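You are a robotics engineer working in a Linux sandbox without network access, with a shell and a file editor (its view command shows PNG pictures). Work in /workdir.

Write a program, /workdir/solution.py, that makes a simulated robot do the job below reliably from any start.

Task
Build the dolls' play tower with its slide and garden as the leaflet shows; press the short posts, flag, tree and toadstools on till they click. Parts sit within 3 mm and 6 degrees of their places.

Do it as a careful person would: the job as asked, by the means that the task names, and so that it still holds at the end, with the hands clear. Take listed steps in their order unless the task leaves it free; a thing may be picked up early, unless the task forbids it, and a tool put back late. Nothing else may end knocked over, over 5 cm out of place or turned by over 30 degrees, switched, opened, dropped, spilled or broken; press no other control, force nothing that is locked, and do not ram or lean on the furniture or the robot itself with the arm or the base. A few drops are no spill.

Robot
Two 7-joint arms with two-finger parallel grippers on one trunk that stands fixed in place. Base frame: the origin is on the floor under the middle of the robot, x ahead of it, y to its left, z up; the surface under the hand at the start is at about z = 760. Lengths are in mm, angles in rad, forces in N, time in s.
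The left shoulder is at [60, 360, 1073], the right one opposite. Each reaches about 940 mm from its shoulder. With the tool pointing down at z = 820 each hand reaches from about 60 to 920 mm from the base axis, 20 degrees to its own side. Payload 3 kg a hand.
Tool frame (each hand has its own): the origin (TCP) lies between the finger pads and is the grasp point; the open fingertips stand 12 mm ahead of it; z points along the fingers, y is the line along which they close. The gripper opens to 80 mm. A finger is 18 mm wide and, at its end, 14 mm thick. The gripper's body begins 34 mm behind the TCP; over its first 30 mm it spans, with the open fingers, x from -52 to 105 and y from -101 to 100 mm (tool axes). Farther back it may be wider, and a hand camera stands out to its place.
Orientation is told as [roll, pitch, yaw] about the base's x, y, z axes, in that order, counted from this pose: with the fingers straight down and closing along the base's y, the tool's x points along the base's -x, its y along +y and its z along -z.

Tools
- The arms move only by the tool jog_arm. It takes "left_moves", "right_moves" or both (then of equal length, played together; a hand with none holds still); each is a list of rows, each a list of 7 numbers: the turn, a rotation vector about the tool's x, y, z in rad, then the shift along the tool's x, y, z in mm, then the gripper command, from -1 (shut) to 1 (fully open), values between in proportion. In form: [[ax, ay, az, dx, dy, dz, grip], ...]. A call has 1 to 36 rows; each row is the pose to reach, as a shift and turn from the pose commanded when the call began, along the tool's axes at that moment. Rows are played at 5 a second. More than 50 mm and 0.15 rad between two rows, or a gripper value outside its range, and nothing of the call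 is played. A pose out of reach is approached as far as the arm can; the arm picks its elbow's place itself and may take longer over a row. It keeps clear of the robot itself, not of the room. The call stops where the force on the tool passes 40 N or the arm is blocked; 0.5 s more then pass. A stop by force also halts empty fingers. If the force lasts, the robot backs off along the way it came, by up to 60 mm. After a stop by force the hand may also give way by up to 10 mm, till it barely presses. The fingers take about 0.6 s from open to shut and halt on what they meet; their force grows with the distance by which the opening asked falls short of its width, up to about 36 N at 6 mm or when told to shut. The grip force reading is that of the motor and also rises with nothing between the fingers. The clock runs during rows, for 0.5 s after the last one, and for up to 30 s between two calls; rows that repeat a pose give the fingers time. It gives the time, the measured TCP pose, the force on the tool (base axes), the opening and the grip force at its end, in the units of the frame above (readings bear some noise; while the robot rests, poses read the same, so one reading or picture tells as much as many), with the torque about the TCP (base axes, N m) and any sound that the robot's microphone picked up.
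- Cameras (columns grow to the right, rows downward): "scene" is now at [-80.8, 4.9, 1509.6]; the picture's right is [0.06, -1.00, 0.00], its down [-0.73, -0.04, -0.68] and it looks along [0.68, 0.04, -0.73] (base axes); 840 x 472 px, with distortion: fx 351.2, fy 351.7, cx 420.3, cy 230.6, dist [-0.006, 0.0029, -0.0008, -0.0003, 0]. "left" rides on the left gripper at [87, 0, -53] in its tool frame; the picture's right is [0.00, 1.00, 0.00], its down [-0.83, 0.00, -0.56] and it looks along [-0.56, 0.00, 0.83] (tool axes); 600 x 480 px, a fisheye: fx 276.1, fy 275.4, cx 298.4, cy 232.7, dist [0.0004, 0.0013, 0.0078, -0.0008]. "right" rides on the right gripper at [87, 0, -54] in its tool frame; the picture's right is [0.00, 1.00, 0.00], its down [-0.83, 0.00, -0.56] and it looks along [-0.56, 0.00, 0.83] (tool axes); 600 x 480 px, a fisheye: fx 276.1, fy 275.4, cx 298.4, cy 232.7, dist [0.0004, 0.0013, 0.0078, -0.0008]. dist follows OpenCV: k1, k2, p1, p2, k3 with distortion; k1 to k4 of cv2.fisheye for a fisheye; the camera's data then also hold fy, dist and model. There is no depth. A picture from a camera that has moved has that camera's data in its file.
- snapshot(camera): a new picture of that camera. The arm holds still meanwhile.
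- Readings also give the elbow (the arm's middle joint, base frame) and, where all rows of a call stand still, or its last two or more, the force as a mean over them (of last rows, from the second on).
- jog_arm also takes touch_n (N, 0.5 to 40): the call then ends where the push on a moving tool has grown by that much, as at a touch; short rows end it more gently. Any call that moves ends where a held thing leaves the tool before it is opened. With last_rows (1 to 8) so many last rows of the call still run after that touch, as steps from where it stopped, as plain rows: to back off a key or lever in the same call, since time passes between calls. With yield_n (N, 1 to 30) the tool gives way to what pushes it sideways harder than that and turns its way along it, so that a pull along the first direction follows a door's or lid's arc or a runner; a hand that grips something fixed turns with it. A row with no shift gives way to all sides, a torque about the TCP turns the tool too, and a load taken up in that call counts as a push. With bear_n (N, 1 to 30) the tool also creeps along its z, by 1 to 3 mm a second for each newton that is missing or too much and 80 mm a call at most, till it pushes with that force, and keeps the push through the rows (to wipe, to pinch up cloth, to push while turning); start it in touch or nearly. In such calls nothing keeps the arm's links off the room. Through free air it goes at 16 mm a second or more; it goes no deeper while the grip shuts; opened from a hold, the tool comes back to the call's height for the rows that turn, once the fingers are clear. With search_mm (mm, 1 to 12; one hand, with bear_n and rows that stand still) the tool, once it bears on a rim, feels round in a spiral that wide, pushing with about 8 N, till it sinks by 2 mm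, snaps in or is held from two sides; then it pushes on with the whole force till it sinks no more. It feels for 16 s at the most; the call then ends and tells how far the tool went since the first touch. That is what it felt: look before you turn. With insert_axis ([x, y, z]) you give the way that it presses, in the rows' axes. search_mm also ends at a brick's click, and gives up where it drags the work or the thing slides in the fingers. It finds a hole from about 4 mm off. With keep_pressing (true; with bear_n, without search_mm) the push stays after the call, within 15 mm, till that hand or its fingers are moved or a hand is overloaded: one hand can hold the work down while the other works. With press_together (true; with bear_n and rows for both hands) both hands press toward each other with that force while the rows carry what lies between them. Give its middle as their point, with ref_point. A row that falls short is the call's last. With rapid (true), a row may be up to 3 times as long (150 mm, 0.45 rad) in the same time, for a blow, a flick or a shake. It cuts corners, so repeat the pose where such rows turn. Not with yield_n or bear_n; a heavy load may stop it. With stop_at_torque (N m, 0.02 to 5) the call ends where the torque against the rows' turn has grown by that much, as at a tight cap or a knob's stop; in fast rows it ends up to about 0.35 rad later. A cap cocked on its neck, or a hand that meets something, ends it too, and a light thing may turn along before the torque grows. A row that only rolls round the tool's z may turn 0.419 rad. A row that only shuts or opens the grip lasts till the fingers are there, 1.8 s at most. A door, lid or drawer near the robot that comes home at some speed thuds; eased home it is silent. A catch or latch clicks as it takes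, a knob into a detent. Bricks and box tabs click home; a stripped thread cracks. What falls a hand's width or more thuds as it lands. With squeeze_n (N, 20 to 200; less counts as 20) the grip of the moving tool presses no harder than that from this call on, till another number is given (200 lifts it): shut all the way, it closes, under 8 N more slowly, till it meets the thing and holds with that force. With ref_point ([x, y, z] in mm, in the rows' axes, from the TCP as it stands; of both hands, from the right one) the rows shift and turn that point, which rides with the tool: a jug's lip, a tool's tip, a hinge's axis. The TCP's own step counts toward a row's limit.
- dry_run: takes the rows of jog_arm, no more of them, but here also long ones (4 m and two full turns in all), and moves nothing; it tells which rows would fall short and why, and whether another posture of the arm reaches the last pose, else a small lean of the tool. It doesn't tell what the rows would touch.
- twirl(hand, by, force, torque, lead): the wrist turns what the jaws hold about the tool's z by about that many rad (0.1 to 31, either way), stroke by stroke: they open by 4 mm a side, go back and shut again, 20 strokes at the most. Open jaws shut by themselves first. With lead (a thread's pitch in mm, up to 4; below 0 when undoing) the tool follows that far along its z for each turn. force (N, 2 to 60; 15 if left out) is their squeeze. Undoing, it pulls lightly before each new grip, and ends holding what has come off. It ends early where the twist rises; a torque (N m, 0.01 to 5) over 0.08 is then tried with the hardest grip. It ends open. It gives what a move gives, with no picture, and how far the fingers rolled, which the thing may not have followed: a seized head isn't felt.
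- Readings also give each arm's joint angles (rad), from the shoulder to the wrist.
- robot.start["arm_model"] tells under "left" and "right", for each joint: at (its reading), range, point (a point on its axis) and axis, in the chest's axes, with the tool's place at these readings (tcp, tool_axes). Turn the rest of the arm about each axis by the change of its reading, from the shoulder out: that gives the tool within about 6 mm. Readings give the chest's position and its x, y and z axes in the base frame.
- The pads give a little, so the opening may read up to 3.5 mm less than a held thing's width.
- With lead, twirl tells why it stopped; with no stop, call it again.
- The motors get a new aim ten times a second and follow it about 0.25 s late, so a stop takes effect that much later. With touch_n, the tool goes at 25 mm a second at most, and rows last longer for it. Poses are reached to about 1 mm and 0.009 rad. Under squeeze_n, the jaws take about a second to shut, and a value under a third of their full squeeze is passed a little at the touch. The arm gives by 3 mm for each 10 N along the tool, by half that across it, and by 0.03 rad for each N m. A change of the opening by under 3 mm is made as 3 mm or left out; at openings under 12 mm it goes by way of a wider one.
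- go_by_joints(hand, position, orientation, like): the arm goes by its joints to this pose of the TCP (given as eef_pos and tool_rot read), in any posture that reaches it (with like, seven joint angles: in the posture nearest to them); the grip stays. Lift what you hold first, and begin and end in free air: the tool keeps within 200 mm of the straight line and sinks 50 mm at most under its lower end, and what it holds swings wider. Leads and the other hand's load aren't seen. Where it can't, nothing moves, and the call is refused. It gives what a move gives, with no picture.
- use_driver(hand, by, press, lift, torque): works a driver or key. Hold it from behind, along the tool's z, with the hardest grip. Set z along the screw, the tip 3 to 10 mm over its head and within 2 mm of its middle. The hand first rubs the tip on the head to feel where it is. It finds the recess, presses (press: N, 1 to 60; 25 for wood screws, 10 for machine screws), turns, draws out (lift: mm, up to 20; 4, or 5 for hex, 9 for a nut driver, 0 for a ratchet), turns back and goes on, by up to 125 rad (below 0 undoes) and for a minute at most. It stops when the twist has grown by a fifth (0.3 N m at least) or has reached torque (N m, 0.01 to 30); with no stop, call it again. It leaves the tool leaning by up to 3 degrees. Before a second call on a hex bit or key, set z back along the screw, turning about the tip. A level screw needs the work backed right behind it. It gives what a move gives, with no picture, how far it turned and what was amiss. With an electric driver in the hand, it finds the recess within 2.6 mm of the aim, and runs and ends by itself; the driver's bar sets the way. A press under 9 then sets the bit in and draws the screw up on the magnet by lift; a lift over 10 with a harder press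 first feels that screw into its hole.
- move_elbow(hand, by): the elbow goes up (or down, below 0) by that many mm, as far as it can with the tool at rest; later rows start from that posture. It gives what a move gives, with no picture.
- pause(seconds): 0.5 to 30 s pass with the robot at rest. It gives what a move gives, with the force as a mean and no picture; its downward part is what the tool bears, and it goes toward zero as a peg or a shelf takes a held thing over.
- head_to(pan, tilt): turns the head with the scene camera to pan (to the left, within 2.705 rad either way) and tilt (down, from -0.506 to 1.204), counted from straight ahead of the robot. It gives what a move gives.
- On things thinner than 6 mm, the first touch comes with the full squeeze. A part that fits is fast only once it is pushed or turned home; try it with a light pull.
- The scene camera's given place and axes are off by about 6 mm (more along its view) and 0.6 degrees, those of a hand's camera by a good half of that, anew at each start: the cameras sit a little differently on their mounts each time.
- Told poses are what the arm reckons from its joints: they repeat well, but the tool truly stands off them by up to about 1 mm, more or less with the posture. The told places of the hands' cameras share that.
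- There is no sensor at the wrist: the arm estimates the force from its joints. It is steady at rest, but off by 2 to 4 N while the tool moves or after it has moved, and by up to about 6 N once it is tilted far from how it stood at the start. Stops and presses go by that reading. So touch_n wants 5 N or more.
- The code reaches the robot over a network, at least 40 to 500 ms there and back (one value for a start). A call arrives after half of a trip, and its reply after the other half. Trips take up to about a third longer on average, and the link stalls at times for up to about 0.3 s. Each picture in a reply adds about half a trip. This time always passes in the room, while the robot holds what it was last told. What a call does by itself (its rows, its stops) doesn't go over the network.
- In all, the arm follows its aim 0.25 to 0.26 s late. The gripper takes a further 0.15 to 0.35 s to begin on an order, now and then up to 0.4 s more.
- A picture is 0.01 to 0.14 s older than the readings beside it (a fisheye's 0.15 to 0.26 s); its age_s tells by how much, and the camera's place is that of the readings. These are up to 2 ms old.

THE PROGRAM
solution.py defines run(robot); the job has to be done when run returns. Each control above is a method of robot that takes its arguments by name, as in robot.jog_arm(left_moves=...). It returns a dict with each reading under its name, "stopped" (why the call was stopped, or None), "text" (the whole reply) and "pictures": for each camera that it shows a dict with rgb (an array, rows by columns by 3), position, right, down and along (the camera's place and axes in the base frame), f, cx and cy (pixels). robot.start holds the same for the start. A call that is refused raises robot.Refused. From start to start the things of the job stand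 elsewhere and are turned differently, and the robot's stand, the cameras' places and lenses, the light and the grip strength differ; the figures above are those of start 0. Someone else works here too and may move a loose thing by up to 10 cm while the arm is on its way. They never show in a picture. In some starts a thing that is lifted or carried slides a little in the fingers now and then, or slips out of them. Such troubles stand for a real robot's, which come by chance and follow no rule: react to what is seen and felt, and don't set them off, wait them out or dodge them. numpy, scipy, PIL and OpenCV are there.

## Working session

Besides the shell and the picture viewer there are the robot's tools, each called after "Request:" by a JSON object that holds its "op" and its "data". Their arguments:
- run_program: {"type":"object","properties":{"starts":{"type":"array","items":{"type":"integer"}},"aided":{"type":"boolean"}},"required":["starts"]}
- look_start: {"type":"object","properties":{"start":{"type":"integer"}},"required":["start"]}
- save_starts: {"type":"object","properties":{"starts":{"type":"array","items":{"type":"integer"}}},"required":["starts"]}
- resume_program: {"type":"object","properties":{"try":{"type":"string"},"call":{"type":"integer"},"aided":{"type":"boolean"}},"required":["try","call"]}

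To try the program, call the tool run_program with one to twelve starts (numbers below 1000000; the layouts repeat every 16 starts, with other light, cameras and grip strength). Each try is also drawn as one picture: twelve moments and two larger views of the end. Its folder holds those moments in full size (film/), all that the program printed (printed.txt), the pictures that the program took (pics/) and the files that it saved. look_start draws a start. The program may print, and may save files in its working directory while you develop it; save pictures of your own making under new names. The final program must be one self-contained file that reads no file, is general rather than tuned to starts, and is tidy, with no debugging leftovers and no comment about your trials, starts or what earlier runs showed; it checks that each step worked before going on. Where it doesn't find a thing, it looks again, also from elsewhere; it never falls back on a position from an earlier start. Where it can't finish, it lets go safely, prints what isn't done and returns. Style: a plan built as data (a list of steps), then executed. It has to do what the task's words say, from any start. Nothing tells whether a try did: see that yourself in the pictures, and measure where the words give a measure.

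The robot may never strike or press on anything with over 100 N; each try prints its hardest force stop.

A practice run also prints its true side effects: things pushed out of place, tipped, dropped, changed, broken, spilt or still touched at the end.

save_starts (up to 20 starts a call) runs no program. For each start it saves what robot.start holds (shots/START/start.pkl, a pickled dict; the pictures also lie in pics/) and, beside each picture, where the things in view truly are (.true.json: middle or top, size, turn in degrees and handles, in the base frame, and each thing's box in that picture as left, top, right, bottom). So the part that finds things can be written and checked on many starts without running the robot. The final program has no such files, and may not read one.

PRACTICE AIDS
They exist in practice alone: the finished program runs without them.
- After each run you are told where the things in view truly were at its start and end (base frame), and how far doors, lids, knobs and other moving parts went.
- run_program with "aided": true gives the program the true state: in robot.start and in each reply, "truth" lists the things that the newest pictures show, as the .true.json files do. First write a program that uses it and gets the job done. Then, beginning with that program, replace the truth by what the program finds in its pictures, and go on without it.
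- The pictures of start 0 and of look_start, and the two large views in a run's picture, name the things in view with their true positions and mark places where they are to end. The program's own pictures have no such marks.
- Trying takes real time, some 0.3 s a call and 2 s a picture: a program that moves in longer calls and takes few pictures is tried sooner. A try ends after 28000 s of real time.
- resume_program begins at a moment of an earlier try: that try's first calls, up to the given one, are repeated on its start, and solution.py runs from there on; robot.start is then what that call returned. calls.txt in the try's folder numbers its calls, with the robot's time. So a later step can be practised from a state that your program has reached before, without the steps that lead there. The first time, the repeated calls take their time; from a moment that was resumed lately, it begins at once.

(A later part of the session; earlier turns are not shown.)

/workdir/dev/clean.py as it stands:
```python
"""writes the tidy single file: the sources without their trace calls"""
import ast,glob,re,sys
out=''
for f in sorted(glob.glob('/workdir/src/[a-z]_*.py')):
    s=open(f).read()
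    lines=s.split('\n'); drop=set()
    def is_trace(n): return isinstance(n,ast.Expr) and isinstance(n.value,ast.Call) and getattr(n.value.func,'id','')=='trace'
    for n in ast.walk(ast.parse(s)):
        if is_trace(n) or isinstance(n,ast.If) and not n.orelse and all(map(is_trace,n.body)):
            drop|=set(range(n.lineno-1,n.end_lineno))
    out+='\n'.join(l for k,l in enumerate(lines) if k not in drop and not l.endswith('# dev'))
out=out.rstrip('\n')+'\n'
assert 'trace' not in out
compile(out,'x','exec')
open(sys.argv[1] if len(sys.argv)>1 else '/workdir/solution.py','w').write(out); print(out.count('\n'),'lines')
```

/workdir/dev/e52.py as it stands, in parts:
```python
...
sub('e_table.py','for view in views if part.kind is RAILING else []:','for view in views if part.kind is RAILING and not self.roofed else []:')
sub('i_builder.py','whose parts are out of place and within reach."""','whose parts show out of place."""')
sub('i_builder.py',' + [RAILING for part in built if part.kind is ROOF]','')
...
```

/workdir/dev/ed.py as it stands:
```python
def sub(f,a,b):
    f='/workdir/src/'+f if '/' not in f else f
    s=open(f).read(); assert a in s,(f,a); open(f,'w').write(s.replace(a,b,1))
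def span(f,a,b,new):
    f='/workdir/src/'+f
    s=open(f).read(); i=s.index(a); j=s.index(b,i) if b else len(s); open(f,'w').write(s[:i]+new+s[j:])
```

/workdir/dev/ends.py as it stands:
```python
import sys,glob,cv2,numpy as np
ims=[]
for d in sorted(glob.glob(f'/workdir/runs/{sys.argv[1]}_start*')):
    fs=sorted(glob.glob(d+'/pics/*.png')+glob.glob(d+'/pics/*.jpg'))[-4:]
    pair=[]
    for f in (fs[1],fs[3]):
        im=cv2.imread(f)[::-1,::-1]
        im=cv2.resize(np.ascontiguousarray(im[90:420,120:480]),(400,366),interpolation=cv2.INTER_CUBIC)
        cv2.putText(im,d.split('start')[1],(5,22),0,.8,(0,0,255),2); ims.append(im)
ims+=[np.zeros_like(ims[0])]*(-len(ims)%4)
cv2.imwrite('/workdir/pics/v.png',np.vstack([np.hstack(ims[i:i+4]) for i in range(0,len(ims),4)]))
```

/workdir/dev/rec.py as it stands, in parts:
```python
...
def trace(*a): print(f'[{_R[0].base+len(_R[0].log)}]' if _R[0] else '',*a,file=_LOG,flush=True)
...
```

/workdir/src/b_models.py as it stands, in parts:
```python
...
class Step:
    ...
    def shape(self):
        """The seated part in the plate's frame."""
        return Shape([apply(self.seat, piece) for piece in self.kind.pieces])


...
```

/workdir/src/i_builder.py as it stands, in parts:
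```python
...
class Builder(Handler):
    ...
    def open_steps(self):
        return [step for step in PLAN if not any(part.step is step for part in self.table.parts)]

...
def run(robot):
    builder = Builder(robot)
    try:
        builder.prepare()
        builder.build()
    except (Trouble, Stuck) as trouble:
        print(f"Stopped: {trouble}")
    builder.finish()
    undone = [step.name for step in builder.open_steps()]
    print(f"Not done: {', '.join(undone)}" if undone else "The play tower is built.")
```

View /workdir/pics/v.png

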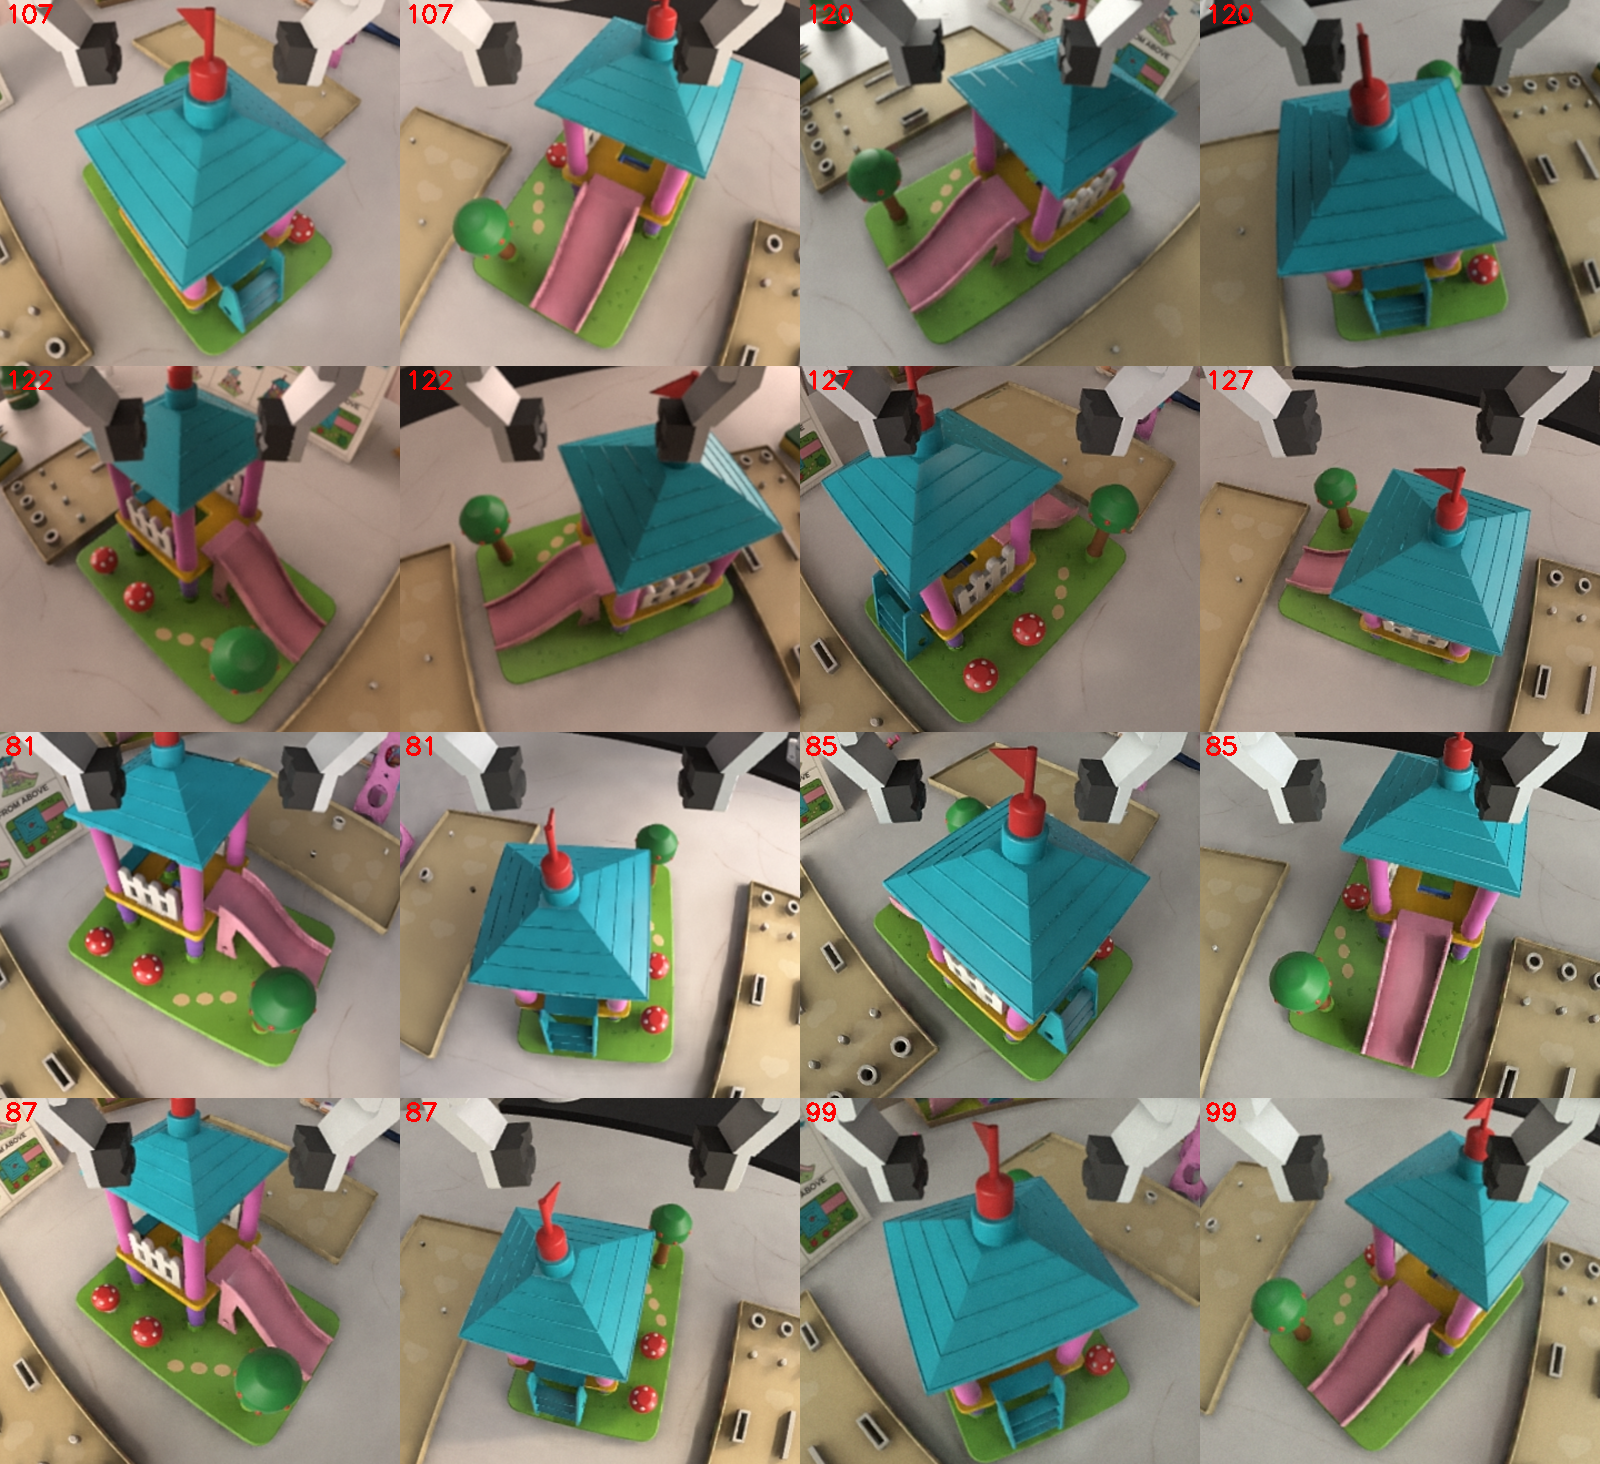

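```bash
cd /workdir && python - <<'EOF'
import glob,re,numpy as np,collections
D=collections.defaultdict(list)
for f in sorted(glob.glob('runs/0[2-5]*/trace.txt')):
    if f[5:8] not in ('029','030','031','032','033','036','051'): continue
    last={}
    for l in open(f):
        m=re.match(r'\[(\d+)\] placed (.*?) \[(.*?)\] \[(.*?)\] (\S+) (\S+) (\d+)',l)
        if m: last.setdefault(m[2],[]).append((np.array(m[3].split(),float),np.array(m[4].split(),float),int(m[7])))
    for k,v in last.items():
        D[re.sub(r' \d','',k)].append((f[5:-10],v[-1][0],v[-1][1],v))
for k,v in D.items():
    h=np.array([np.hypot(*x[1][:2]) for x in v]); a=np.array([np.linalg.norm(x[2]) for x in v])
    print(k,len(v),'xy',np.percentile(h,[50,90,100]).round(1),'ang',np.percentile(a,[50,90,100]).round(1),v[h.argmax()][0],v[a.argmax()][0])
for x in D['slide']: print(x[0],[(y[0].round(1).tolist(),round(y[1][2],1)) for y in x[3]])
EOF
```

```text
railing 60 xy [0.7 1.1 1.8] ang [0.5 0.9 4.2] 029_start78 030_start95
slide 30 xy [0.8 1.5 1.7] ang [0.4 0.7 1.3] 051_start82 036_start69
ladder 32 xy [1.1 1.6 2.1] ang [0.7 1.4 2. ] 033_start66 036_start104
sandpit 31 xy [0.7 1.3 1.8] ang [0.7 1.  1.5] 036_start91 051_start116
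short post 124 xy [0.6 1.1 1.6] ang [0.3 0.5 0.7] 051_start116 051_start116
deck 32 xy [0.6 1.2 1.8] ang [0.8 1.1 1.3] 051_start126 051_start82
tall post 114 xy [0.6 1.1 2. ] ang [0.3 0.5 0.8] 030_start77 036_start65
roof 28 xy [0.7 1.1 1.3] ang [0.4 1.  1.2] 051_start82 033_start70
trunk 28 xy [0.5 1.2 1.8] ang [0.2 0.4 0.5] 036_start65 033_start73
flag 28 xy [0.7 1.2 1.8] ang [1.1 2.6 4.9] 033_start100 051_start116
toadstool 56 xy [1.  1.3 1.4] ang [0.1 0.1 0.2] 051_start76 051_start96
crown 28 xy [0.4 0.6 0.8] ang [0.2 0.3 0.4] 030_start75 030_start90
029_start78 [([-0.2, -0.1, 0.2], np.float64(-0.1))]
030_start67 [([-0.2, 2.4, 1.5], np.float64(0.8)), ([-0.2, 1.5, -0.5], np.float64(0.7)), ([-0.0, 1.4, -1.3], np.float64(0.3))]
030_start75 [([-0.3, 2.9, -1.2], np.float64(-0.1)), ([-0.2, 0.9, -0.3], np.float64(-0.1)), ([-0.4, 1.6, -1.3], np.float64(0.3))]
030_start77 [([1.3, -0.4, -1.1], np.float64(0.8)), ([0.2, -1.2, -0.2], np.float64(-0.1)), ([-0.0, -1.0, -0.1], np.float64(-0.0))]
030_start84 [([0.6, 0.8, 0.0], np.float64(0.9)), ([0.1, 0.3, 0.3], np.float64(0.1)), ([-0.0, 0.0, 0.2], np.float64(0.1))]
030_start90 [([-0.7, -0.3, 0.1], np.float64(-0.2)), ([-1.0, 0.1, -0.0], np.float64(-0.5)), ([-0.8, -0.1, -0.3], np.float64(-0.7))]
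030_start95 [([-1.2, 1.0, 2.0], np.float64(0.6)), ([-0.4, 0.9, 0.1], np.float64(-0.2)), ([-0.3, 1.0, 0.3], np.float64(-0.1))]
033_start100 [([1.0, 0.7, 0.1], np.float64(-0.3)), ([0.2, 0.6, -0.1], np.float64(-0.1)), ([0.1, 0.4, -0.4], np.float64(0.2))]
033_start110 [([-0.2, 1.2, 0.6], np.float64(0.0)), ([-0.0, -0.1, 0.2], np.float64(-0.2)), ([-0.0, -0.6, -0.1], np.float64(0.0))]
033_start111 [([1.9, 0.8, 0.4], np.float64(0.4)), ([0.4, 0.6, 0.0], np.float64(0.2)), ([0.6, 0.6, 0.1], np.float64(0.2))]
033_start66 [([0.6, 0.4, -2.0], np.float64(-0.1)), ([-0.0, 0.4, 0.6], np.float64(-0.1)), ([-0.2, 1.0, 0.9], np.float64(-0.0))]
033_start70 [([0.2, 1.2, 0.5], np.float64(0.0)), ([0.1, 0.6, 0.4], np.float64(-0.2)), ([0.2, 0.0, -0.2], np.float64(-0.4))]
033_start73 [([1.6, -0.9, 0.2], np.float64(0.4)), ([0.8, -0.4, 0.1], np.float64(0.3)), ([0.4, -0.1, 0.2], np.float64(0.7))]
033_start92 [([-0.2, -0.8, 0.1], np.float64(0.3)), ([-1.2, -0.4, 0.2], np.float64(0.0)), ([-1.3, -0.6, -0.5], np.float64(0.3))]
036_start104 [([-0.5, 0.1, 1.1], np.float64(-0.2)), ([0.1, 0.1, 0.6], np.float64(-0.2)), ([-0.0, -0.1, 0.2], np.float64(-0.1))]
036_start106 [([0.3, 0.3, 0.0], np.float64(-0.1)), ([-0.4, 0.3, 0.3], np.float64(-0.1)), ([-0.5, 0.0, 0.2], np.float64(0.5))]
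036_start65 [([-1.0, 1.3, 1.2], np.float64(-0.0)), ([0.1, 0.4, 0.5], np.float64(-0.1)), ([-0.0, 0.4, 0.5], np.float64(-0.1))]
036_start69 [([-0.9, 1.1, -0.2], np.float64(1.8)), ([-0.2, 1.4, 0.2], np.float64(1.1)), ([-0.3, 1.6, -0.3], np.float64(1.2))]
036_start71 [([0.5, -0.5, 0.6], np.float64(0.3)), ([0.8, -0.3, 0.9], np.float64(-0.2)), ([0.4, -0.2, 0.8], np.float64(-0.3))]
036_start83 [([-0.8, -1.2, 0.4], np.float64(-0.0)), ([-0.9, -0.6, -0.3], np.float64(-0.2)), ([-0.8, -0.4, -0.8], np.float64(0.0))]
036_start91 [([0.3, 0.2, -1.1], np.float64(-0.1)), ([-0.3, -0.1, -0.8], np.float64(-0.3)), ([-0.3, -0.1, -1.2], np.float64(-0.2))]
036_start93 [([-1.1, -1.2, 0.4], np.float64(0.5)), ([-0.0, -1.5, -0.3], np.float64(-0.1))]
051_start109 [([1.9, 0.3, -1.1], np.float64(-0.0)), ([1.0, -0.1, -0.2], np.float64(-0.3)), ([0.8, -0.0, -0.2], np.float64(-0.3))]
051_start116 [([-1.9, -0.7, 2.5], np.float64(-0.0)), ([-1.4, -0.0, 0.4], np.float64(-0.2)), ([-1.4, -0.2, 0.1], np.float64(-0.3))]
051_start126 [([0.8, -0.4, 0.5], np.float64(0.1)), ([0.3, -0.0, 0.5], np.float64(-0.1)), ([0.4, -0.3, 0.4], np.float64(0.0))]
051_start76 [([-0.7, -0.2, 0.4], np.float64(-0.7)), ([-1.2, -0.2, -0.7], np.float64(0.0)), ([-0.9, -0.3, -0.7], np.float64(0.1))]
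051_start82 [([0.7, 1.3, 0.0], np.float64(0.1)), ([1.6, 1.3, 1.0], np.float64(-0.4)), ([1.2, 1.2, 0.7], np.float64(-0.1))]
051_start86 [([-0.9, 0.7, 1.1], np.float64(0.1)), ([-0.6, 0.1, 0.1], np.float64(-0.2)), ([-0.5, -0.1, -0.2], np.float64(-0.1))]
051_start89 [([0.1, 0.8, 0.4], np.float64(-0.2)), ([0.5, 0.7, 0.5], np.float64(-0.4)), ([0.3, 0.6, 0.3], np.float64(-0.3))]
051_start96 [([0.3, 0.1, 0.2], np.float64(-0.1)), ([0.3, 0.7, 0.1], np.float64(-0.4)), ([0.1, 0.4, -0.4], np.float64(-0.2))]
```

```bash
cd /workdir/dev && cat > e53.py <<'EOF'
from ed import sub
sub('i_builder.py','''    undone = [step.name for step in builder.open_steps()]
''','''    undone = [step.name for step in builder.open_steps()]
    undone += [f"{part.step.name} (no click)" for part in builder.table.parts if part.step and part.step.clicks and not part.clicked]
''')
EOF
python e53.py && cd .. && python dev/clean.py && python dev/unused.py && tail -14 solution.py && cp -r src old/src_053 && cp solution.py old/clean_053.py
```

```text
2583 lines
139
                self.park(arm)


def run(robot):
    builder = Builder(robot)
    try:
        builder.prepare()
        builder.build()
    except (Trouble, Stuck) as trouble:
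        print(f"Stopped: {trouble}")
    builder.finish()
    undone = [step.name for step in builder.open_steps()]
    undone += [f"{part.step.name} (no click)" for part in builder.table.parts if part.step and part.step.clicks and not part.clicked]
    print(f"Not done: {', '.join(undone)}" if undone else "The play tower is built.")
```

Request:
{"op": "run_program", "data": {"starts": [80,98,132,102,105,108,125,142]}}

```text
start 80: the program ran to its end; ended at 1320 s after 622 calls; force stops 0; side effects: none; picture: runs/053_start80/film.png
truly, at the start (base frame, mm): tower lawn plate middle [542.0, 108.0, 770.0], turned -3.0 degrees; toy sandpit middle [704.0, -189.0, 773.0], turned -91.0 degrees; tall post middle [550.0, 404.0, 808.0], turned -90.0 degrees; tall post middle [550.0, 360.0, 808.0], turned -90.0 degrees; tall post middle [550.0, 316.0, 808.0], turned -90.0 degrees; tall post middle [550.0, 272.0, 808.0], turned -90.0 degrees; tower deck middle [638.0, 368.0, 776.0], turned -90.0 degrees; slide chute middle [796.0, -147.0, 804.0], turned -91.0 degrees; toy ladder middle [707.0, -99.0, 804.0], turned 89.0 degrees; toy railing middle [638.0, 274.0, 787.0], turned 0.0 degrees; toy railing middle [776.0, 274.0, 787.0], turned 0.0 degrees; tower roof middle [776.0, 366.0, 794.0], turned -90.0 degrees; short post middle [505.0, 404.0, 804.0], turned -90.0 degrees; short post middle [505.0, 360.0, 804.0], turned -90.0 degrees; short post middle [505.0, 316.0, 804.0], turned -90.0 degrees; short post middle [505.0, 272.0, 804.0], turned -90.0 degrees
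truly, at the end (base frame, mm): tower lawn plate middle [537.0, 112.0, 770.0], turned -4.0 degrees; toy sandpit middle [500.0, 136.0, 777.0], turned -4.0 degrees; tall post middle [544.0, 174.0, 878.0], turned 161.0 degrees; tall post middle [538.0, 94.0, 878.0], turned -94.0 degrees; tall post middle [458.0, 99.0, 878.0], turned -79.0 degrees; tall post middle [463.0, 179.0, 878.0], turned -136.0 degrees; tower deck middle [500.0, 136.0, 829.0], turned 86.0 degrees; slide chute middle [601.0, 129.0, 808.0], turned -4.0 degrees; toy ladder middle [437.0, 140.0, 808.0], turned 176.0 degrees; toy railing middle [498.0, 93.0, 847.0], turned 177.0 degrees; toy railing middle [503.0, 179.0, 847.0], turned -4.0 degrees; tower roof middle [501.0, 136.0, 944.0], turned 176.0 degrees; short post middle [538.0, 94.0, 809.0], turned 161.0 degrees; short post middle [463.0, 179.0, 809.0], turned -78.0 degrees; short post middle [458.0, 99.0, 809.0], turned -148.0 degrees; toy flag middle [508.0, 136.0, 985.0], turned -4.0 degrees
The play tower is built.

start 98: the program ran to its end; ended at 1272 s after 570 calls; force stops 0; side effects: none; picture: runs/053_start98/film.png
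truly, at the start (base frame, mm): tower lawn plate middle [557.0, 105.0, 770.0], turned 161.0 degrees; toy sandpit middle [772.0, -177.0, 773.0], turned -87.0 degrees; tall post middle [600.0, 404.0, 808.0], turned -90.0 degrees; tall post middle [600.0, 360.0, 808.0], turned -90.0 degrees; tall post middle [600.0, 316.0, 808.0], turned -90.0 degrees; tall post middle [600.0, 272.0, 808.0], turned -90.0 degrees; tower deck middle [688.0, 368.0, 776.0], turned -90.0 degrees; slide chute middle [859.0, -128.0, 804.0], turned -87.0 degrees; toy ladder middle [767.0, -87.0, 804.0], turned 93.0 degrees; toy railing middle [688.0, 274.0, 787.0], turned 0.0 degrees; toy railing middle [826.0, 274.0, 787.0], turned 0.0 degrees; tower roof middle [826.0, 366.0, 794.0], turned -90.0 degrees; short post middle [555.0, 404.0, 804.0], turned -90.0 degrees; short post middle [555.0, 360.0, 804.0], turned -90.0 degrees; short post middle [555.0, 316.0, 804.0], turned -90.0 degrees; short post middle [555.0, 272.0, 804.0], turned -90.0 degrees
truly, at the end (base frame, mm): tower lawn plate middle [552.0, 108.0, 770.0], turned 163.0 degrees; toy sandpit middle [582.0, 76.0, 777.0], turned -17.0 degrees; tall post middle [532.0, 50.0, 878.0], turned -166.0 degrees; tall post middle [556.0, 126.0, 878.0], turned -77.0 degrees; tall post middle [609.0, 26.0, 878.0], turned -77.0 degrees; tall post middle [632.0, 103.0, 878.0], turned -91.0 degrees; tower deck middle [583.0, 77.0, 829.0], turned 73.0 degrees; slide chute middle [486.0, 107.0, 808.0], turned 162.0 degrees; toy ladder middle [643.0, 58.0, 808.0], turned -17.0 degrees; toy railing middle [595.0, 117.0, 847.0], turned 163.0 degrees; toy railing middle [570.0, 36.0, 847.0], turned -17.0 degrees; tower roof middle [582.0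, 77.0, 944.0], turned 163.0 degrees; short post middle [532.0, 50.0, 809.0], turned -137.0 degrees; short post middle [609.0, 26.0, 809.0], turned -122.0 degrees; toy flag middle [575.0, 79.0, 985.0], turned 162.0 degrees; toy tree trunk middle [480.0, 185.0, 802.0], turned -59.0 degrees
The play tower is built.

start 132: the program ran to its end; ended at 1401 s after 596 calls; force stops 0; side effects: none; picture: runs/053_start132/film.png
truly, at the start (base frame, mm): tower lawn plate middle [630.0, -60.0, 770.0], turned -90.0 degrees; toy sandpit middle [758.0, -362.0, 773.0], turned -91.0 degrees; tall post middle [600.0, 254.0, 808.0], turned -90.0 degrees; tall post middle [600.0, 210.0, 808.0], turned -90.0 degrees; tall post middle [600.0, 166.0, 808.0], turned -90.0 degrees; tall post middle [600.0, 122.0, 808.0], turned -90.0 degrees; tower deck middle [688.0, 218.0, 776.0], turned -90.0 degrees; slide chute middle [849.0, -319.0, 804.0], turned -91.0 degrees; toy ladder middle [760.0, -271.0, 804.0], turned 89.0 degrees; toy railing middle [688.0, 124.0, 787.0], turned 0.0 degrees; toy railing middle [826.0, 124.0, 787.0], turned 0.0 degrees; tower roof middle [826.0, 216.0, 794.0], turned -90.0 degrees; short post middle [555.0, 254.0, 804.0], turned -90.0 degrees; short post middle [555.0, 210.0, 804.0], turned -90.0 degrees; short post middle [555.0, 166.0, 804.0], turned -90.0 degrees; short post middle [555.0, 122.0, 804.0], turned -90.0 degrees
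truly, at the end (base frame, mm): tower lawn plate middle [621.0, -54.0, 770.0], turned -90.0 degrees; toy sandpit middle [642.0, -16.0, 777.0], turned 90.0 degrees; tall post middle [683.0, -56.0, 878.0], turned -122.0 degrees; tall post middle [603.0, -57.0, 878.0], turned -74.0 degrees; tall post middle [682.0, 24.0, 878.0], turned -73.0 degrees; tall post middle [602.0, 23.0, 878.0], turned -104.0 degrees; tower deck middle [643.0, -16.0, 829.0], turned 90.0 degrees; slide chute middle [643.0, -117.0, 808.0], turned -90.0 degrees; toy ladder middle [642.0, 47.0, 808.0], turned 90.0 degrees; toy railing middle [686.0, -16.0, 847.0], turned -90.0 degrees; toy railing middle [600.0, -16.0, 847.0], turned 90.0 degrees; tower roof middle [643.0, -17.0, 944.0], turned -90.0 degrees; short post middle [603.0, -57.0, 809.0], turned -104.0 degrees; short post middle [682.0, 24.0, 809.0], turned -149.0 degrees; short post middle [602.0, 23.0, 809.0], turned -105.0 degrees; toy flag middle [644.0, -24.0, 985.0], turned -85.0 degrees
sandpit: stopped in row 2 (right hand): the held thing left the tool; the commanded pose is now the measured one
The play tower is built.

start 102: the program ran to its end; ended at 1367 s after 577 calls; force stops 0; side effects: none; picture: runs/053_start102/film.png
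truly, at the start (base frame, mm): tower lawn plate middle [613.0, 36.0, 770.0], turned -91.0 degrees; toy sandpit middle [755.0, -252.0, 773.0], turned -90.0 degrees; tall post middle [600.0, 348.0, 808.0], turned -91.0 degrees; tall post middle [599.0, 304.0, 808.0], turned -91.0 degrees; tall post middle [599.0, 260.0, 808.0], turned -91.0 degrees; tall post middle [598.0, 216.0, 808.0], turned -91.0 degrees; tower deck middle [687.0, 311.0, 776.0], turned -91.0 degrees; slide chute middle [845.0, -208.0, 804.0], turned -90.0 degrees; toy ladder middle [755.0, -162.0, 804.0], turned 90.0 degrees; toy railing middle [686.0, 217.0, 787.0], turned -1.0 degrees; toy railing middle [824.0, 215.0, 787.0], turned -1.0 degrees; tower roof middle [825.0, 307.0, 794.0], turned -91.0 degrees; short post middle [555.0, 349.0, 804.0], turned -91.0 degrees; short post middle [554.0, 305.0, 804.0], turned -91.0 degrees; short post middle [554.0, 261.0, 804.0], turned -91.0 degrees; short post middle [553.0, 217.0, 804.0], turned -91.0 degrees
truly, at the end (base frame, mm): tower lawn plate middle [605.0, 36.0, 770.0], turned -90.0 degrees; toy sandpit middle [627.0, 73.0, 777.0], turned 90.0 degrees; tall post middle [667.0, 34.0, 878.0], turned -168.0 degrees; tall post middle [587.0, 34.0, 878.0], turned 176.0 degrees; tall post middle [667.0, 114.0, 878.0], turned -75.0 degrees; tall post middle [587.0, 114.0, 878.0], turned -75.0 degrees; tower deck middle [626.0, 73.0, 829.0], turned 90.0 degrees; slide chute middle [627.0, -28.0, 808.0], turned -90.0 degrees; toy ladder middle [626.0, 136.0, 808.0], turned 90.0 degrees; toy railing middle [669.0, 74.0, 847.0], turned -90.0 degrees; toy railing middle [583.0, 73.0, 847.0], turned -90.0 degrees; tower roof middle [626.0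, 74.0, 944.0], turned -180.0 degrees; short post middle [667.0, 114.0, 809.0], turned -90.0 degrees; short post middle [667.0, 34.0, 809.0], turned -61.0 degrees; short post middle [587.0, 34.0, 809.0], turned -91.0 degrees; short post middle [587.0, 114.0, 809.0], turned -91.0 degrees
The play tower is built.

start 105: the program ran to its end; ended at 1349 s after 579 calls; force stops 0; side effects: none; picture: runs/053_start105/film.png
truly, at the start (base frame, mm): tower lawn plate middle [619.0, -10.0, 770.0], turned -167.0 degrees; toy sandpit middle [811.0, -303.0, 773.0], turned -89.0 degrees; tall post middle [648.0, 310.0, 808.0], turned -90.0 degrees; tall post middle [648.0, 266.0, 808.0], turned -90.0 degrees; tall post middle [648.0, 222.0, 808.0], turned -90.0 degrees; tall post middle [647.0, 178.0, 808.0], turned -90.0 degrees; tower deck middle [736.0, 273.0, 776.0], turned -90.0 degrees; slide chute middle [900.0, -258.0, 804.0], turned -89.0 degrees; toy ladder middle [810.0, -213.0, 804.0], turned 91.0 degrees; toy railing middle [735.0, 179.0, 787.0], turned 0.0 degrees; toy railing middle [873.0, 178.0, 787.0], turned 0.0 degrees; tower roof middle [874.0, 270.0, 794.0], turned -90.0 degrees; short post middle [603.0, 310.0, 804.0], turned -90.0 degrees; short post middle [603.0, 266.0, 804.0], turned -90.0 degrees; short post middle [603.0, 222.0, 804.0], turned -90.0 degrees; short post middle [602.0, 178.0, 804.0], turned -90.0 degrees
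truly, at the end (base frame, mm): tower lawn plate middle [616.0, -11.0, 770.0], turned -166.0 degrees; toy sandpit middle [658.0, -24.0, 777.0], turned -76.0 degrees; tall post middle [629.0, -72.0, 878.0], turned 162.0 degrees; tall post middle [687.0, 25.0, 878.0], turned -61.0 degrees; tall post middle [706.0, -52.0, 878.0], turned -76.0 degrees; tall post middle [609.0, 6.0, 878.0], turned -76.0 degrees; tower deck middle [658.0, -23.0, 829.0], turned 104.0 degrees; slide chute middle [559.0, -48.0, 808.0], turned -166.0 degrees; toy ladder middle [719.0, -8.0, 808.0], turned 14.0 degrees; toy railing middle [647.0, 18.0, 847.0], turned -166.0 degrees; toy railing middle [668.0, -65.0, 847.0], turned 14.0 degrees; tower roof middle [658.0, -23.0, 944.0], turned -166.0 degrees; short post middle [609.0, 6.0, 809.0], turned -76.0 degrees; short post middle [629.0, -72.0, 809.0], turned 74.0 degrees; short post middle [706.0, -52.0, 809.0], turned -106.0 degrees; short post middle [687.0, 25.0, 809.0], turned 44.0 degrees
sandpit: stopped in row 7 (right hand): the arm was blocked (hand on something outside); the commanded pose is now the measured one
The play tower is built.

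start 108: the program ran to its end; ended at 1447 s after 653 calls; force stops 0; side effects: none; picture: runs/053_start108/film.png
truly, at the start (base frame, mm): tower lawn plate middle [658.0, -42.0, 770.0], turned -9.0 degrees; toy sandpit middle [803.0, -324.0, 773.0], turned -91.0 degrees; tall post middle [646.0, 246.0, 808.0], turned -91.0 degrees; tall post middle [646.0, 202.0, 808.0], turned -91.0 degrees; tall post middle [645.0, 158.0, 808.0], turned -91.0 degrees; tall post middle [645.0, 114.0, 808.0], turned -91.0 degrees; tower deck middle [734.0, 209.0, 776.0], turned -91.0 degrees; slide chute middle [893.0, -281.0, 804.0], turned -91.0 degrees; toy ladder middle [804.0, -234.0, 804.0], turned 89.0 degrees; toy railing middle [733.0, 115.0, 787.0], turned -1.0 degrees; toy railing middle [871.0, 114.0, 787.0], turned -1.0 degrees; tower roof middle [872.0, 206.0, 794.0], turned -91.0 degrees; short post middle [601.0, 247.0, 804.0], turned -91.0 degrees; short post middle [601.0, 203.0, 804.0], turned -91.0 degrees; short post middle [600.0, 159.0, 804.0], turned -91.0 degrees; short post middle [600.0, 115.0, 804.0], turned -91.0 degrees
truly, at the end (base frame, mm): tower lawn plate middle [657.0, -45.0, 770.0], turned -8.0 degrees; toy sandpit middle [622.0, -18.0, 777.0], turned -98.0 degrees; tall post middle [668.0, 16.0, 878.0], turned 170.0 degrees; tall post middle [656.0, -63.0, 878.0], turned -68.0 degrees; tall post middle [577.0, -52.0, 878.0], turned -83.0 degrees; tall post middle [588.0, 28.0, 878.0], turned -68.0 degrees; tower deck middle [622.0, -17.0, 829.0], turned 82.0 degrees; slide chute middle [723.0, -31.0, 808.0], turned -8.0 degrees; toy ladder middle [560.0, -8.0, 808.0], turned 172.0 degrees; toy railing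 middle [617.0, -60.0, 847.0], turned 172.0 degrees; toy railing middle [628.0, 25.0, 847.0], turned -8.0 degrees; tower roof middle [622.0, -18.0, 944.0], turned -98.0 degrees; short post middle [656.0, -63.0, 809.0], turned -23.0 degrees; short post middle [588.0, 28.0, 809.0], turned -84.0 degrees; short post middle [577.0, -51.0, 809.0], turned -67.0 degrees; toy flag middle [629.0, -19.0, 985.0], turned -8.0 degrees
sandpit: not where it was: sandpit
slide: stopped in row 5 (right hand): the held thing left the tool; the commanded pose is now the measured one
The play tower is built.

start 125: the program ran to its end; ended at 1279 s after 560 calls; force stops 0; side effects: none; picture: runs/053_start125/film.png
truly, at the start (base frame, mm): tower lawn plate middle [635.0, -103.0, 770.0], turned 162.0 degrees; toy sandpit middle [715.0, -401.0, 773.0], turned -88.0 degrees; tall post middle [550.0, 204.0, 808.0], turned -90.0 degrees; tall post middle [550.0, 160.0, 808.0], turned -90.0 degrees; tall post middle [550.0, 116.0, 808.0], turned -90.0 degrees; tall post middle [550.0, 72.0, 808.0], turned -90.0 degrees; tower deck middle [638.0, 168.0, 776.0], turned -90.0 degrees; slide chute middle [803.0, -353.0, 804.0], turned -88.0 degrees; toy ladder middle [711.0, -311.0, 804.0], turned 92.0 degrees; toy railing middle [638.0, 74.0, 787.0], turned 0.0 degrees; toy railing middle [776.0, 74.0, 787.0], turned 0.0 degrees; tower roof middle [776.0, 166.0, 794.0], turned -90.0 degrees; short post middle [505.0, 204.0, 804.0], turned -90.0 degrees; short post middle [505.0, 160.0, 804.0], turned -90.0 degrees; short post middle [505.0, 116.0, 804.0], turned -90.0 degrees; short post middle [505.0, 72.0, 804.0], turned -90.0 degrees
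truly, at the end (base frame, mm): tower lawn plate middle [632.0, -104.0, 770.0], turned 162.0 degrees; toy sandpit middle [661.0, -137.0, 777.0], turned 162.0 degrees; tall post middle [611.0, -162.0, 878.0], turned -123.0 degrees; tall post middle [712.0, -111.0, 878.0], turned -123.0 degrees; tall post middle [687.0, -187.0, 878.0], turned -139.0 degrees; tall post middle [636.0, -86.0, 878.0], turned -92.0 degrees; tower deck middle [661.0, -137.0, 829.0], turned 72.0 degrees; slide chute middle [565.0, -104.0, 808.0], turned 162.0 degrees; toy ladder middle [721.0, -157.0, 808.0], turned -18.0 degrees; toy railing middle [674.0, -96.0, 847.0], turned 161.0 degrees; toy railing middle [647.0, -177.0, 847.0], turned -18.0 degrees; tower roof middle [661.0, -137.0, 944.0], turned 162.0 degrees; short post middle [636.0, -86.0, 809.0], turned -34.0 degrees; short post middle [611.0, -162.0, 809.0], turned -79.0 degrees; short post middle [687.0, -187.0, 809.0], turned -123.0 degrees; toy flag middle [654.0, -135.0, 985.0], turned 162.0 degrees
The play tower is built.

start 142: the program ran to its end; ended at 1308 s after 609 calls; force stops 0; side effects: none; picture: runs/053_start142/film.png
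truly, at the start (base frame, mm): tower lawn plate middle [672.0, 34.0, 770.0], turned -88.0 degrees; toy sandpit middle [805.0, -252.0, 773.0], turned -90.0 degrees; tall post middle [650.0, 354.0, 808.0], turned -90.0 degrees; tall post middle [650.0, 310.0, 808.0], turned -90.0 degrees; tall post middle [650.0, 266.0, 808.0], turned -90.0 degrees; tall post middle [650.0, 222.0, 808.0], turned -90.0 degrees; tower deck middle [738.0, 318.0, 776.0], turned -90.0 degrees; slide chute middle [895.0, -208.0, 804.0], turned -90.0 degrees; toy ladder middle [805.0, -162.0, 804.0], turned 90.0 degrees; toy railing middle [738.0, 224.0, 787.0], turned 0.0 degrees; toy railing middle [876.0, 224.0, 787.0], turned 0.0 degrees; tower roof middle [876.0, 316.0, 794.0], turned -90.0 degrees; short post middle [605.0, 354.0, 804.0], turned -90.0 degrees; short post middle [605.0, 310.0, 804.0], turned -90.0 degrees; short post middle [605.0, 266.0, 804.0], turned -90.0 degrees; short post middle [605.0, 222.0, 804.0], turned -90.0 degrees
truly, at the end (base frame, mm): tower lawn plate middle [665.0, 31.0, 770.0], turned -86.0 degrees; toy sandpit middle [684.0, 71.0, 777.0], turned 4.0 degrees; tall post middle [726.0, 34.0, 878.0], turned -160.0 degrees; tall post middle [647.0, 28.0, 878.0], turned -177.0 degrees; tall post middle [721.0, 114.0, 878.0], turned -70.0 degrees; tall post middle [641.0, 108.0, 878.0], turned -70.0 degrees; tower deck middle [683.0, 70.0, 829.0], turned 94.0 degrees; slide chute middle [692.0, -31.0, 808.0], turned -85.0 degrees; toy ladder middle [678.0, 133.0, 808.0], turned 94.0 degrees; toy railing middle [640.0, 67.0, 847.0], turned -86.0 degrees; toy railing middle [726.0, 74.0, 847.0], turned -86.0 degrees; tower roof middle [684.0, 71.0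, 944.0], turned -86.0 degrees; short post middle [721.0, 114.0, 809.0], turned -55.0 degrees; short post middle [727.0, 34.0, 809.0], turned -55.0 degrees; short post middle [647.0, 28.0, 809.0], turned -161.0 degrees; short post middle [641.0, 108.0, 809.0], turned -145.0 degrees
deck: not where it was: railing
The play tower is built.
```

```bash
cd /workdir && python dev/ends.py 053 && sed -n 50,100p runs/053_start105/calls.txt | tr '\n' ';' ; ls runs/053_start105/pics | grep png | sed -n 24,50p | tr '\n' ' '; ls runs/053_start105/film
```

```text
50 114.7 s snapshot;51 116.9 s jog_arm;52 117.1 s snapshot;53 120.0 s jog_arm;54 120.2 s snapshot;55 155.3 s jog_arm;56 160.6 s jog_arm;57 160.7 s snapshot;58 166.6 s jog_arm;59 167.7 s jog_arm;60 170.5 s jog_arm;61 170.7 s snapshot;62 182.2 s jog_arm;63 184.3 s jog_arm;64 184.4 s snapshot;65 188.1 s jog_arm;66 188.3 s snapshot;67 191.5 s jog_arm;68 193.5 s jog_arm;69 195.1 s jog_arm;70 200.9 s jog_arm;71 201.0 s snapshot;72 203.6 s jog_arm;73 203.7 s snapshot;74 205.3 s jog_arm;75 205.4 s snapshot;76 207.9 s jog_arm;77 209.2 s jog_arm;78 212.0 s jog_arm;79 212.2 s snapshot;80 219.0 s jog_arm;81 219.1 s snapshot;82 222.9 s jog_arm;83 223.0 s snapshot;84 226.3 s jog_arm;85 227.7 s jog_arm;86 229.3 s jog_arm;87 236.4 s jog_arm;88 236.5 s snapshot;89 239.1 s jog_arm;90 239.2 s snapshot;91 240.8 s jog_arm;92 240.9 s snapshot;93 243.4 s jog_arm;94 244.8 s jog_arm;95 247.7 s jog_arm;96 247.8 s snapshot;97 254.6 s jog_arm;98 254.8 s snapshot;99 258.9 s jog_arm;100 259.0 s snapshot;061_left.png 064_left.png 066_left.png 068_left.png 072_right.png 077_right.png 081_right.png 083_right.png 089_right.png 091_right.png 094_right.png 098_right.png 101_right.png 103_right.png 109_right.png 111_right.png 113_right.png 117_right.png 120_right.png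 122_right.png 128_right.png 130_right.png 132_right.png 138_right.png 140_right.png 144_left.png 146_left.png 00_0s.png
01_47s.png
02_82s.png
03_167s.png
04_255s.png
05_321s.png
06_451s.png
07_566s.png
08_785s.png
09_1075s.png
10_1194s.png
11_1349s.png
```

View /workdir/pics/v.png

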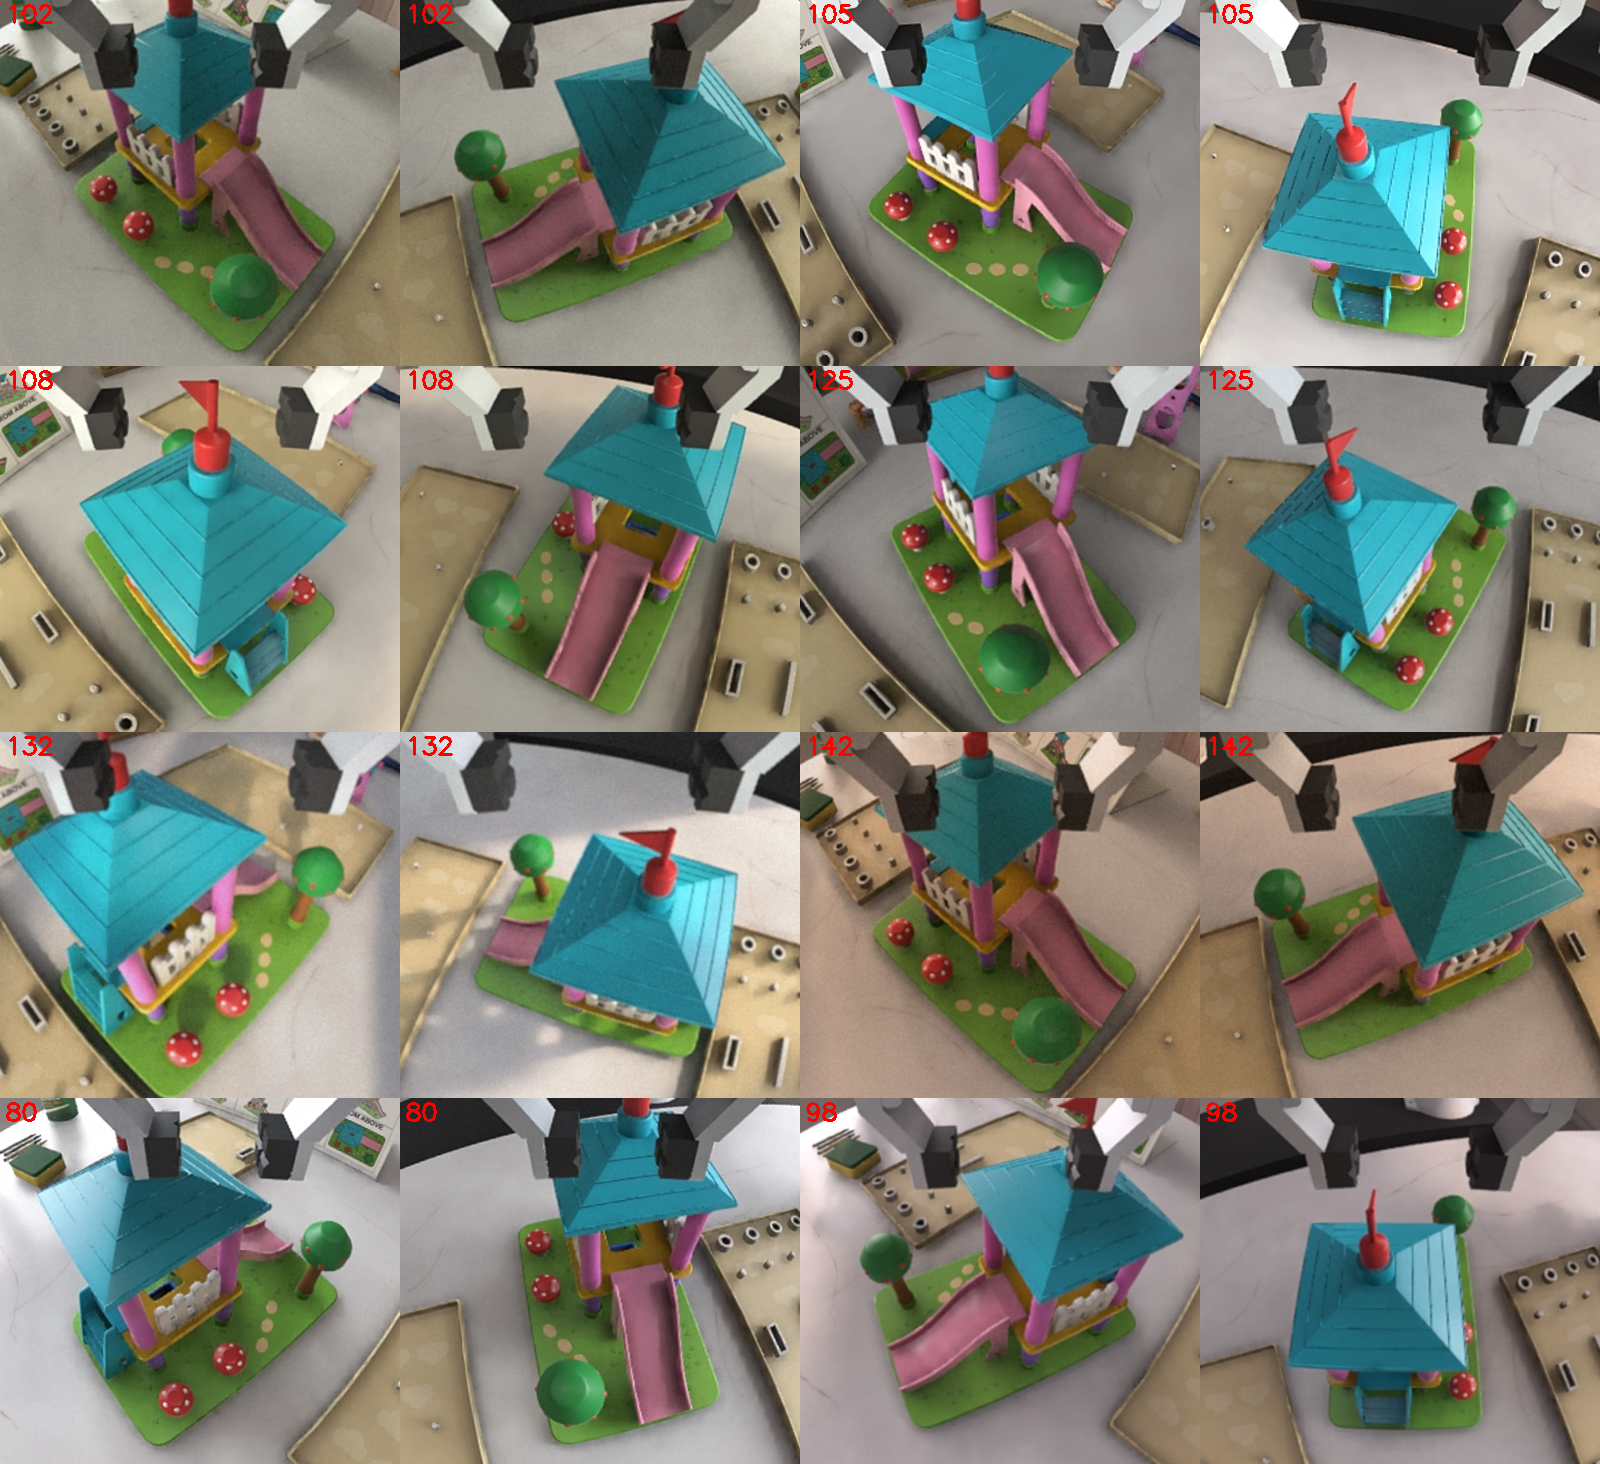

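```bash
cd /workdir && python - <<'EOF'
import cv2,numpy as np
d='runs/053_start105/'
ims=[cv2.imread(d+f'pics/{n}_right.png')[::-1,::-1] for n in ('072','077','081','083','089')]
f=cv2.imread(d+'film/03_167s.png'); print(f.shape)
h,w=f.shape[:2]
ims.append(cv2.resize(f[int(h*.1):int(h*.75),int(w*.4):int(w*.4)+int(h*.65*1.25)],(600,480),interpolation=cv2.INTER_CUBIC))
cv2.imwrite('pics/w.png',np.vstack([np.hstack(ims[:3]),np.hstack(ims[3:])]))
EOF
cat runs/053_start105/pics/072_right.json | head -c 600
```

```text
(400, 640, 3)
{"position": [810.9, -326.5, 1047.5], "right": [0.9999, 0.0157, -0.0046], "down": [0.0141, -0.971, -0.2389], "along": [-0.0083, 0.2388, -0.971], "f": 276.1, "cx": 298.4, "cy": 232.7, "fy": 275.4, "dist": [0.0004, 0.0013, 0.0078, -0.0008], "model": "fisheye", "age_s": 0.206}
```

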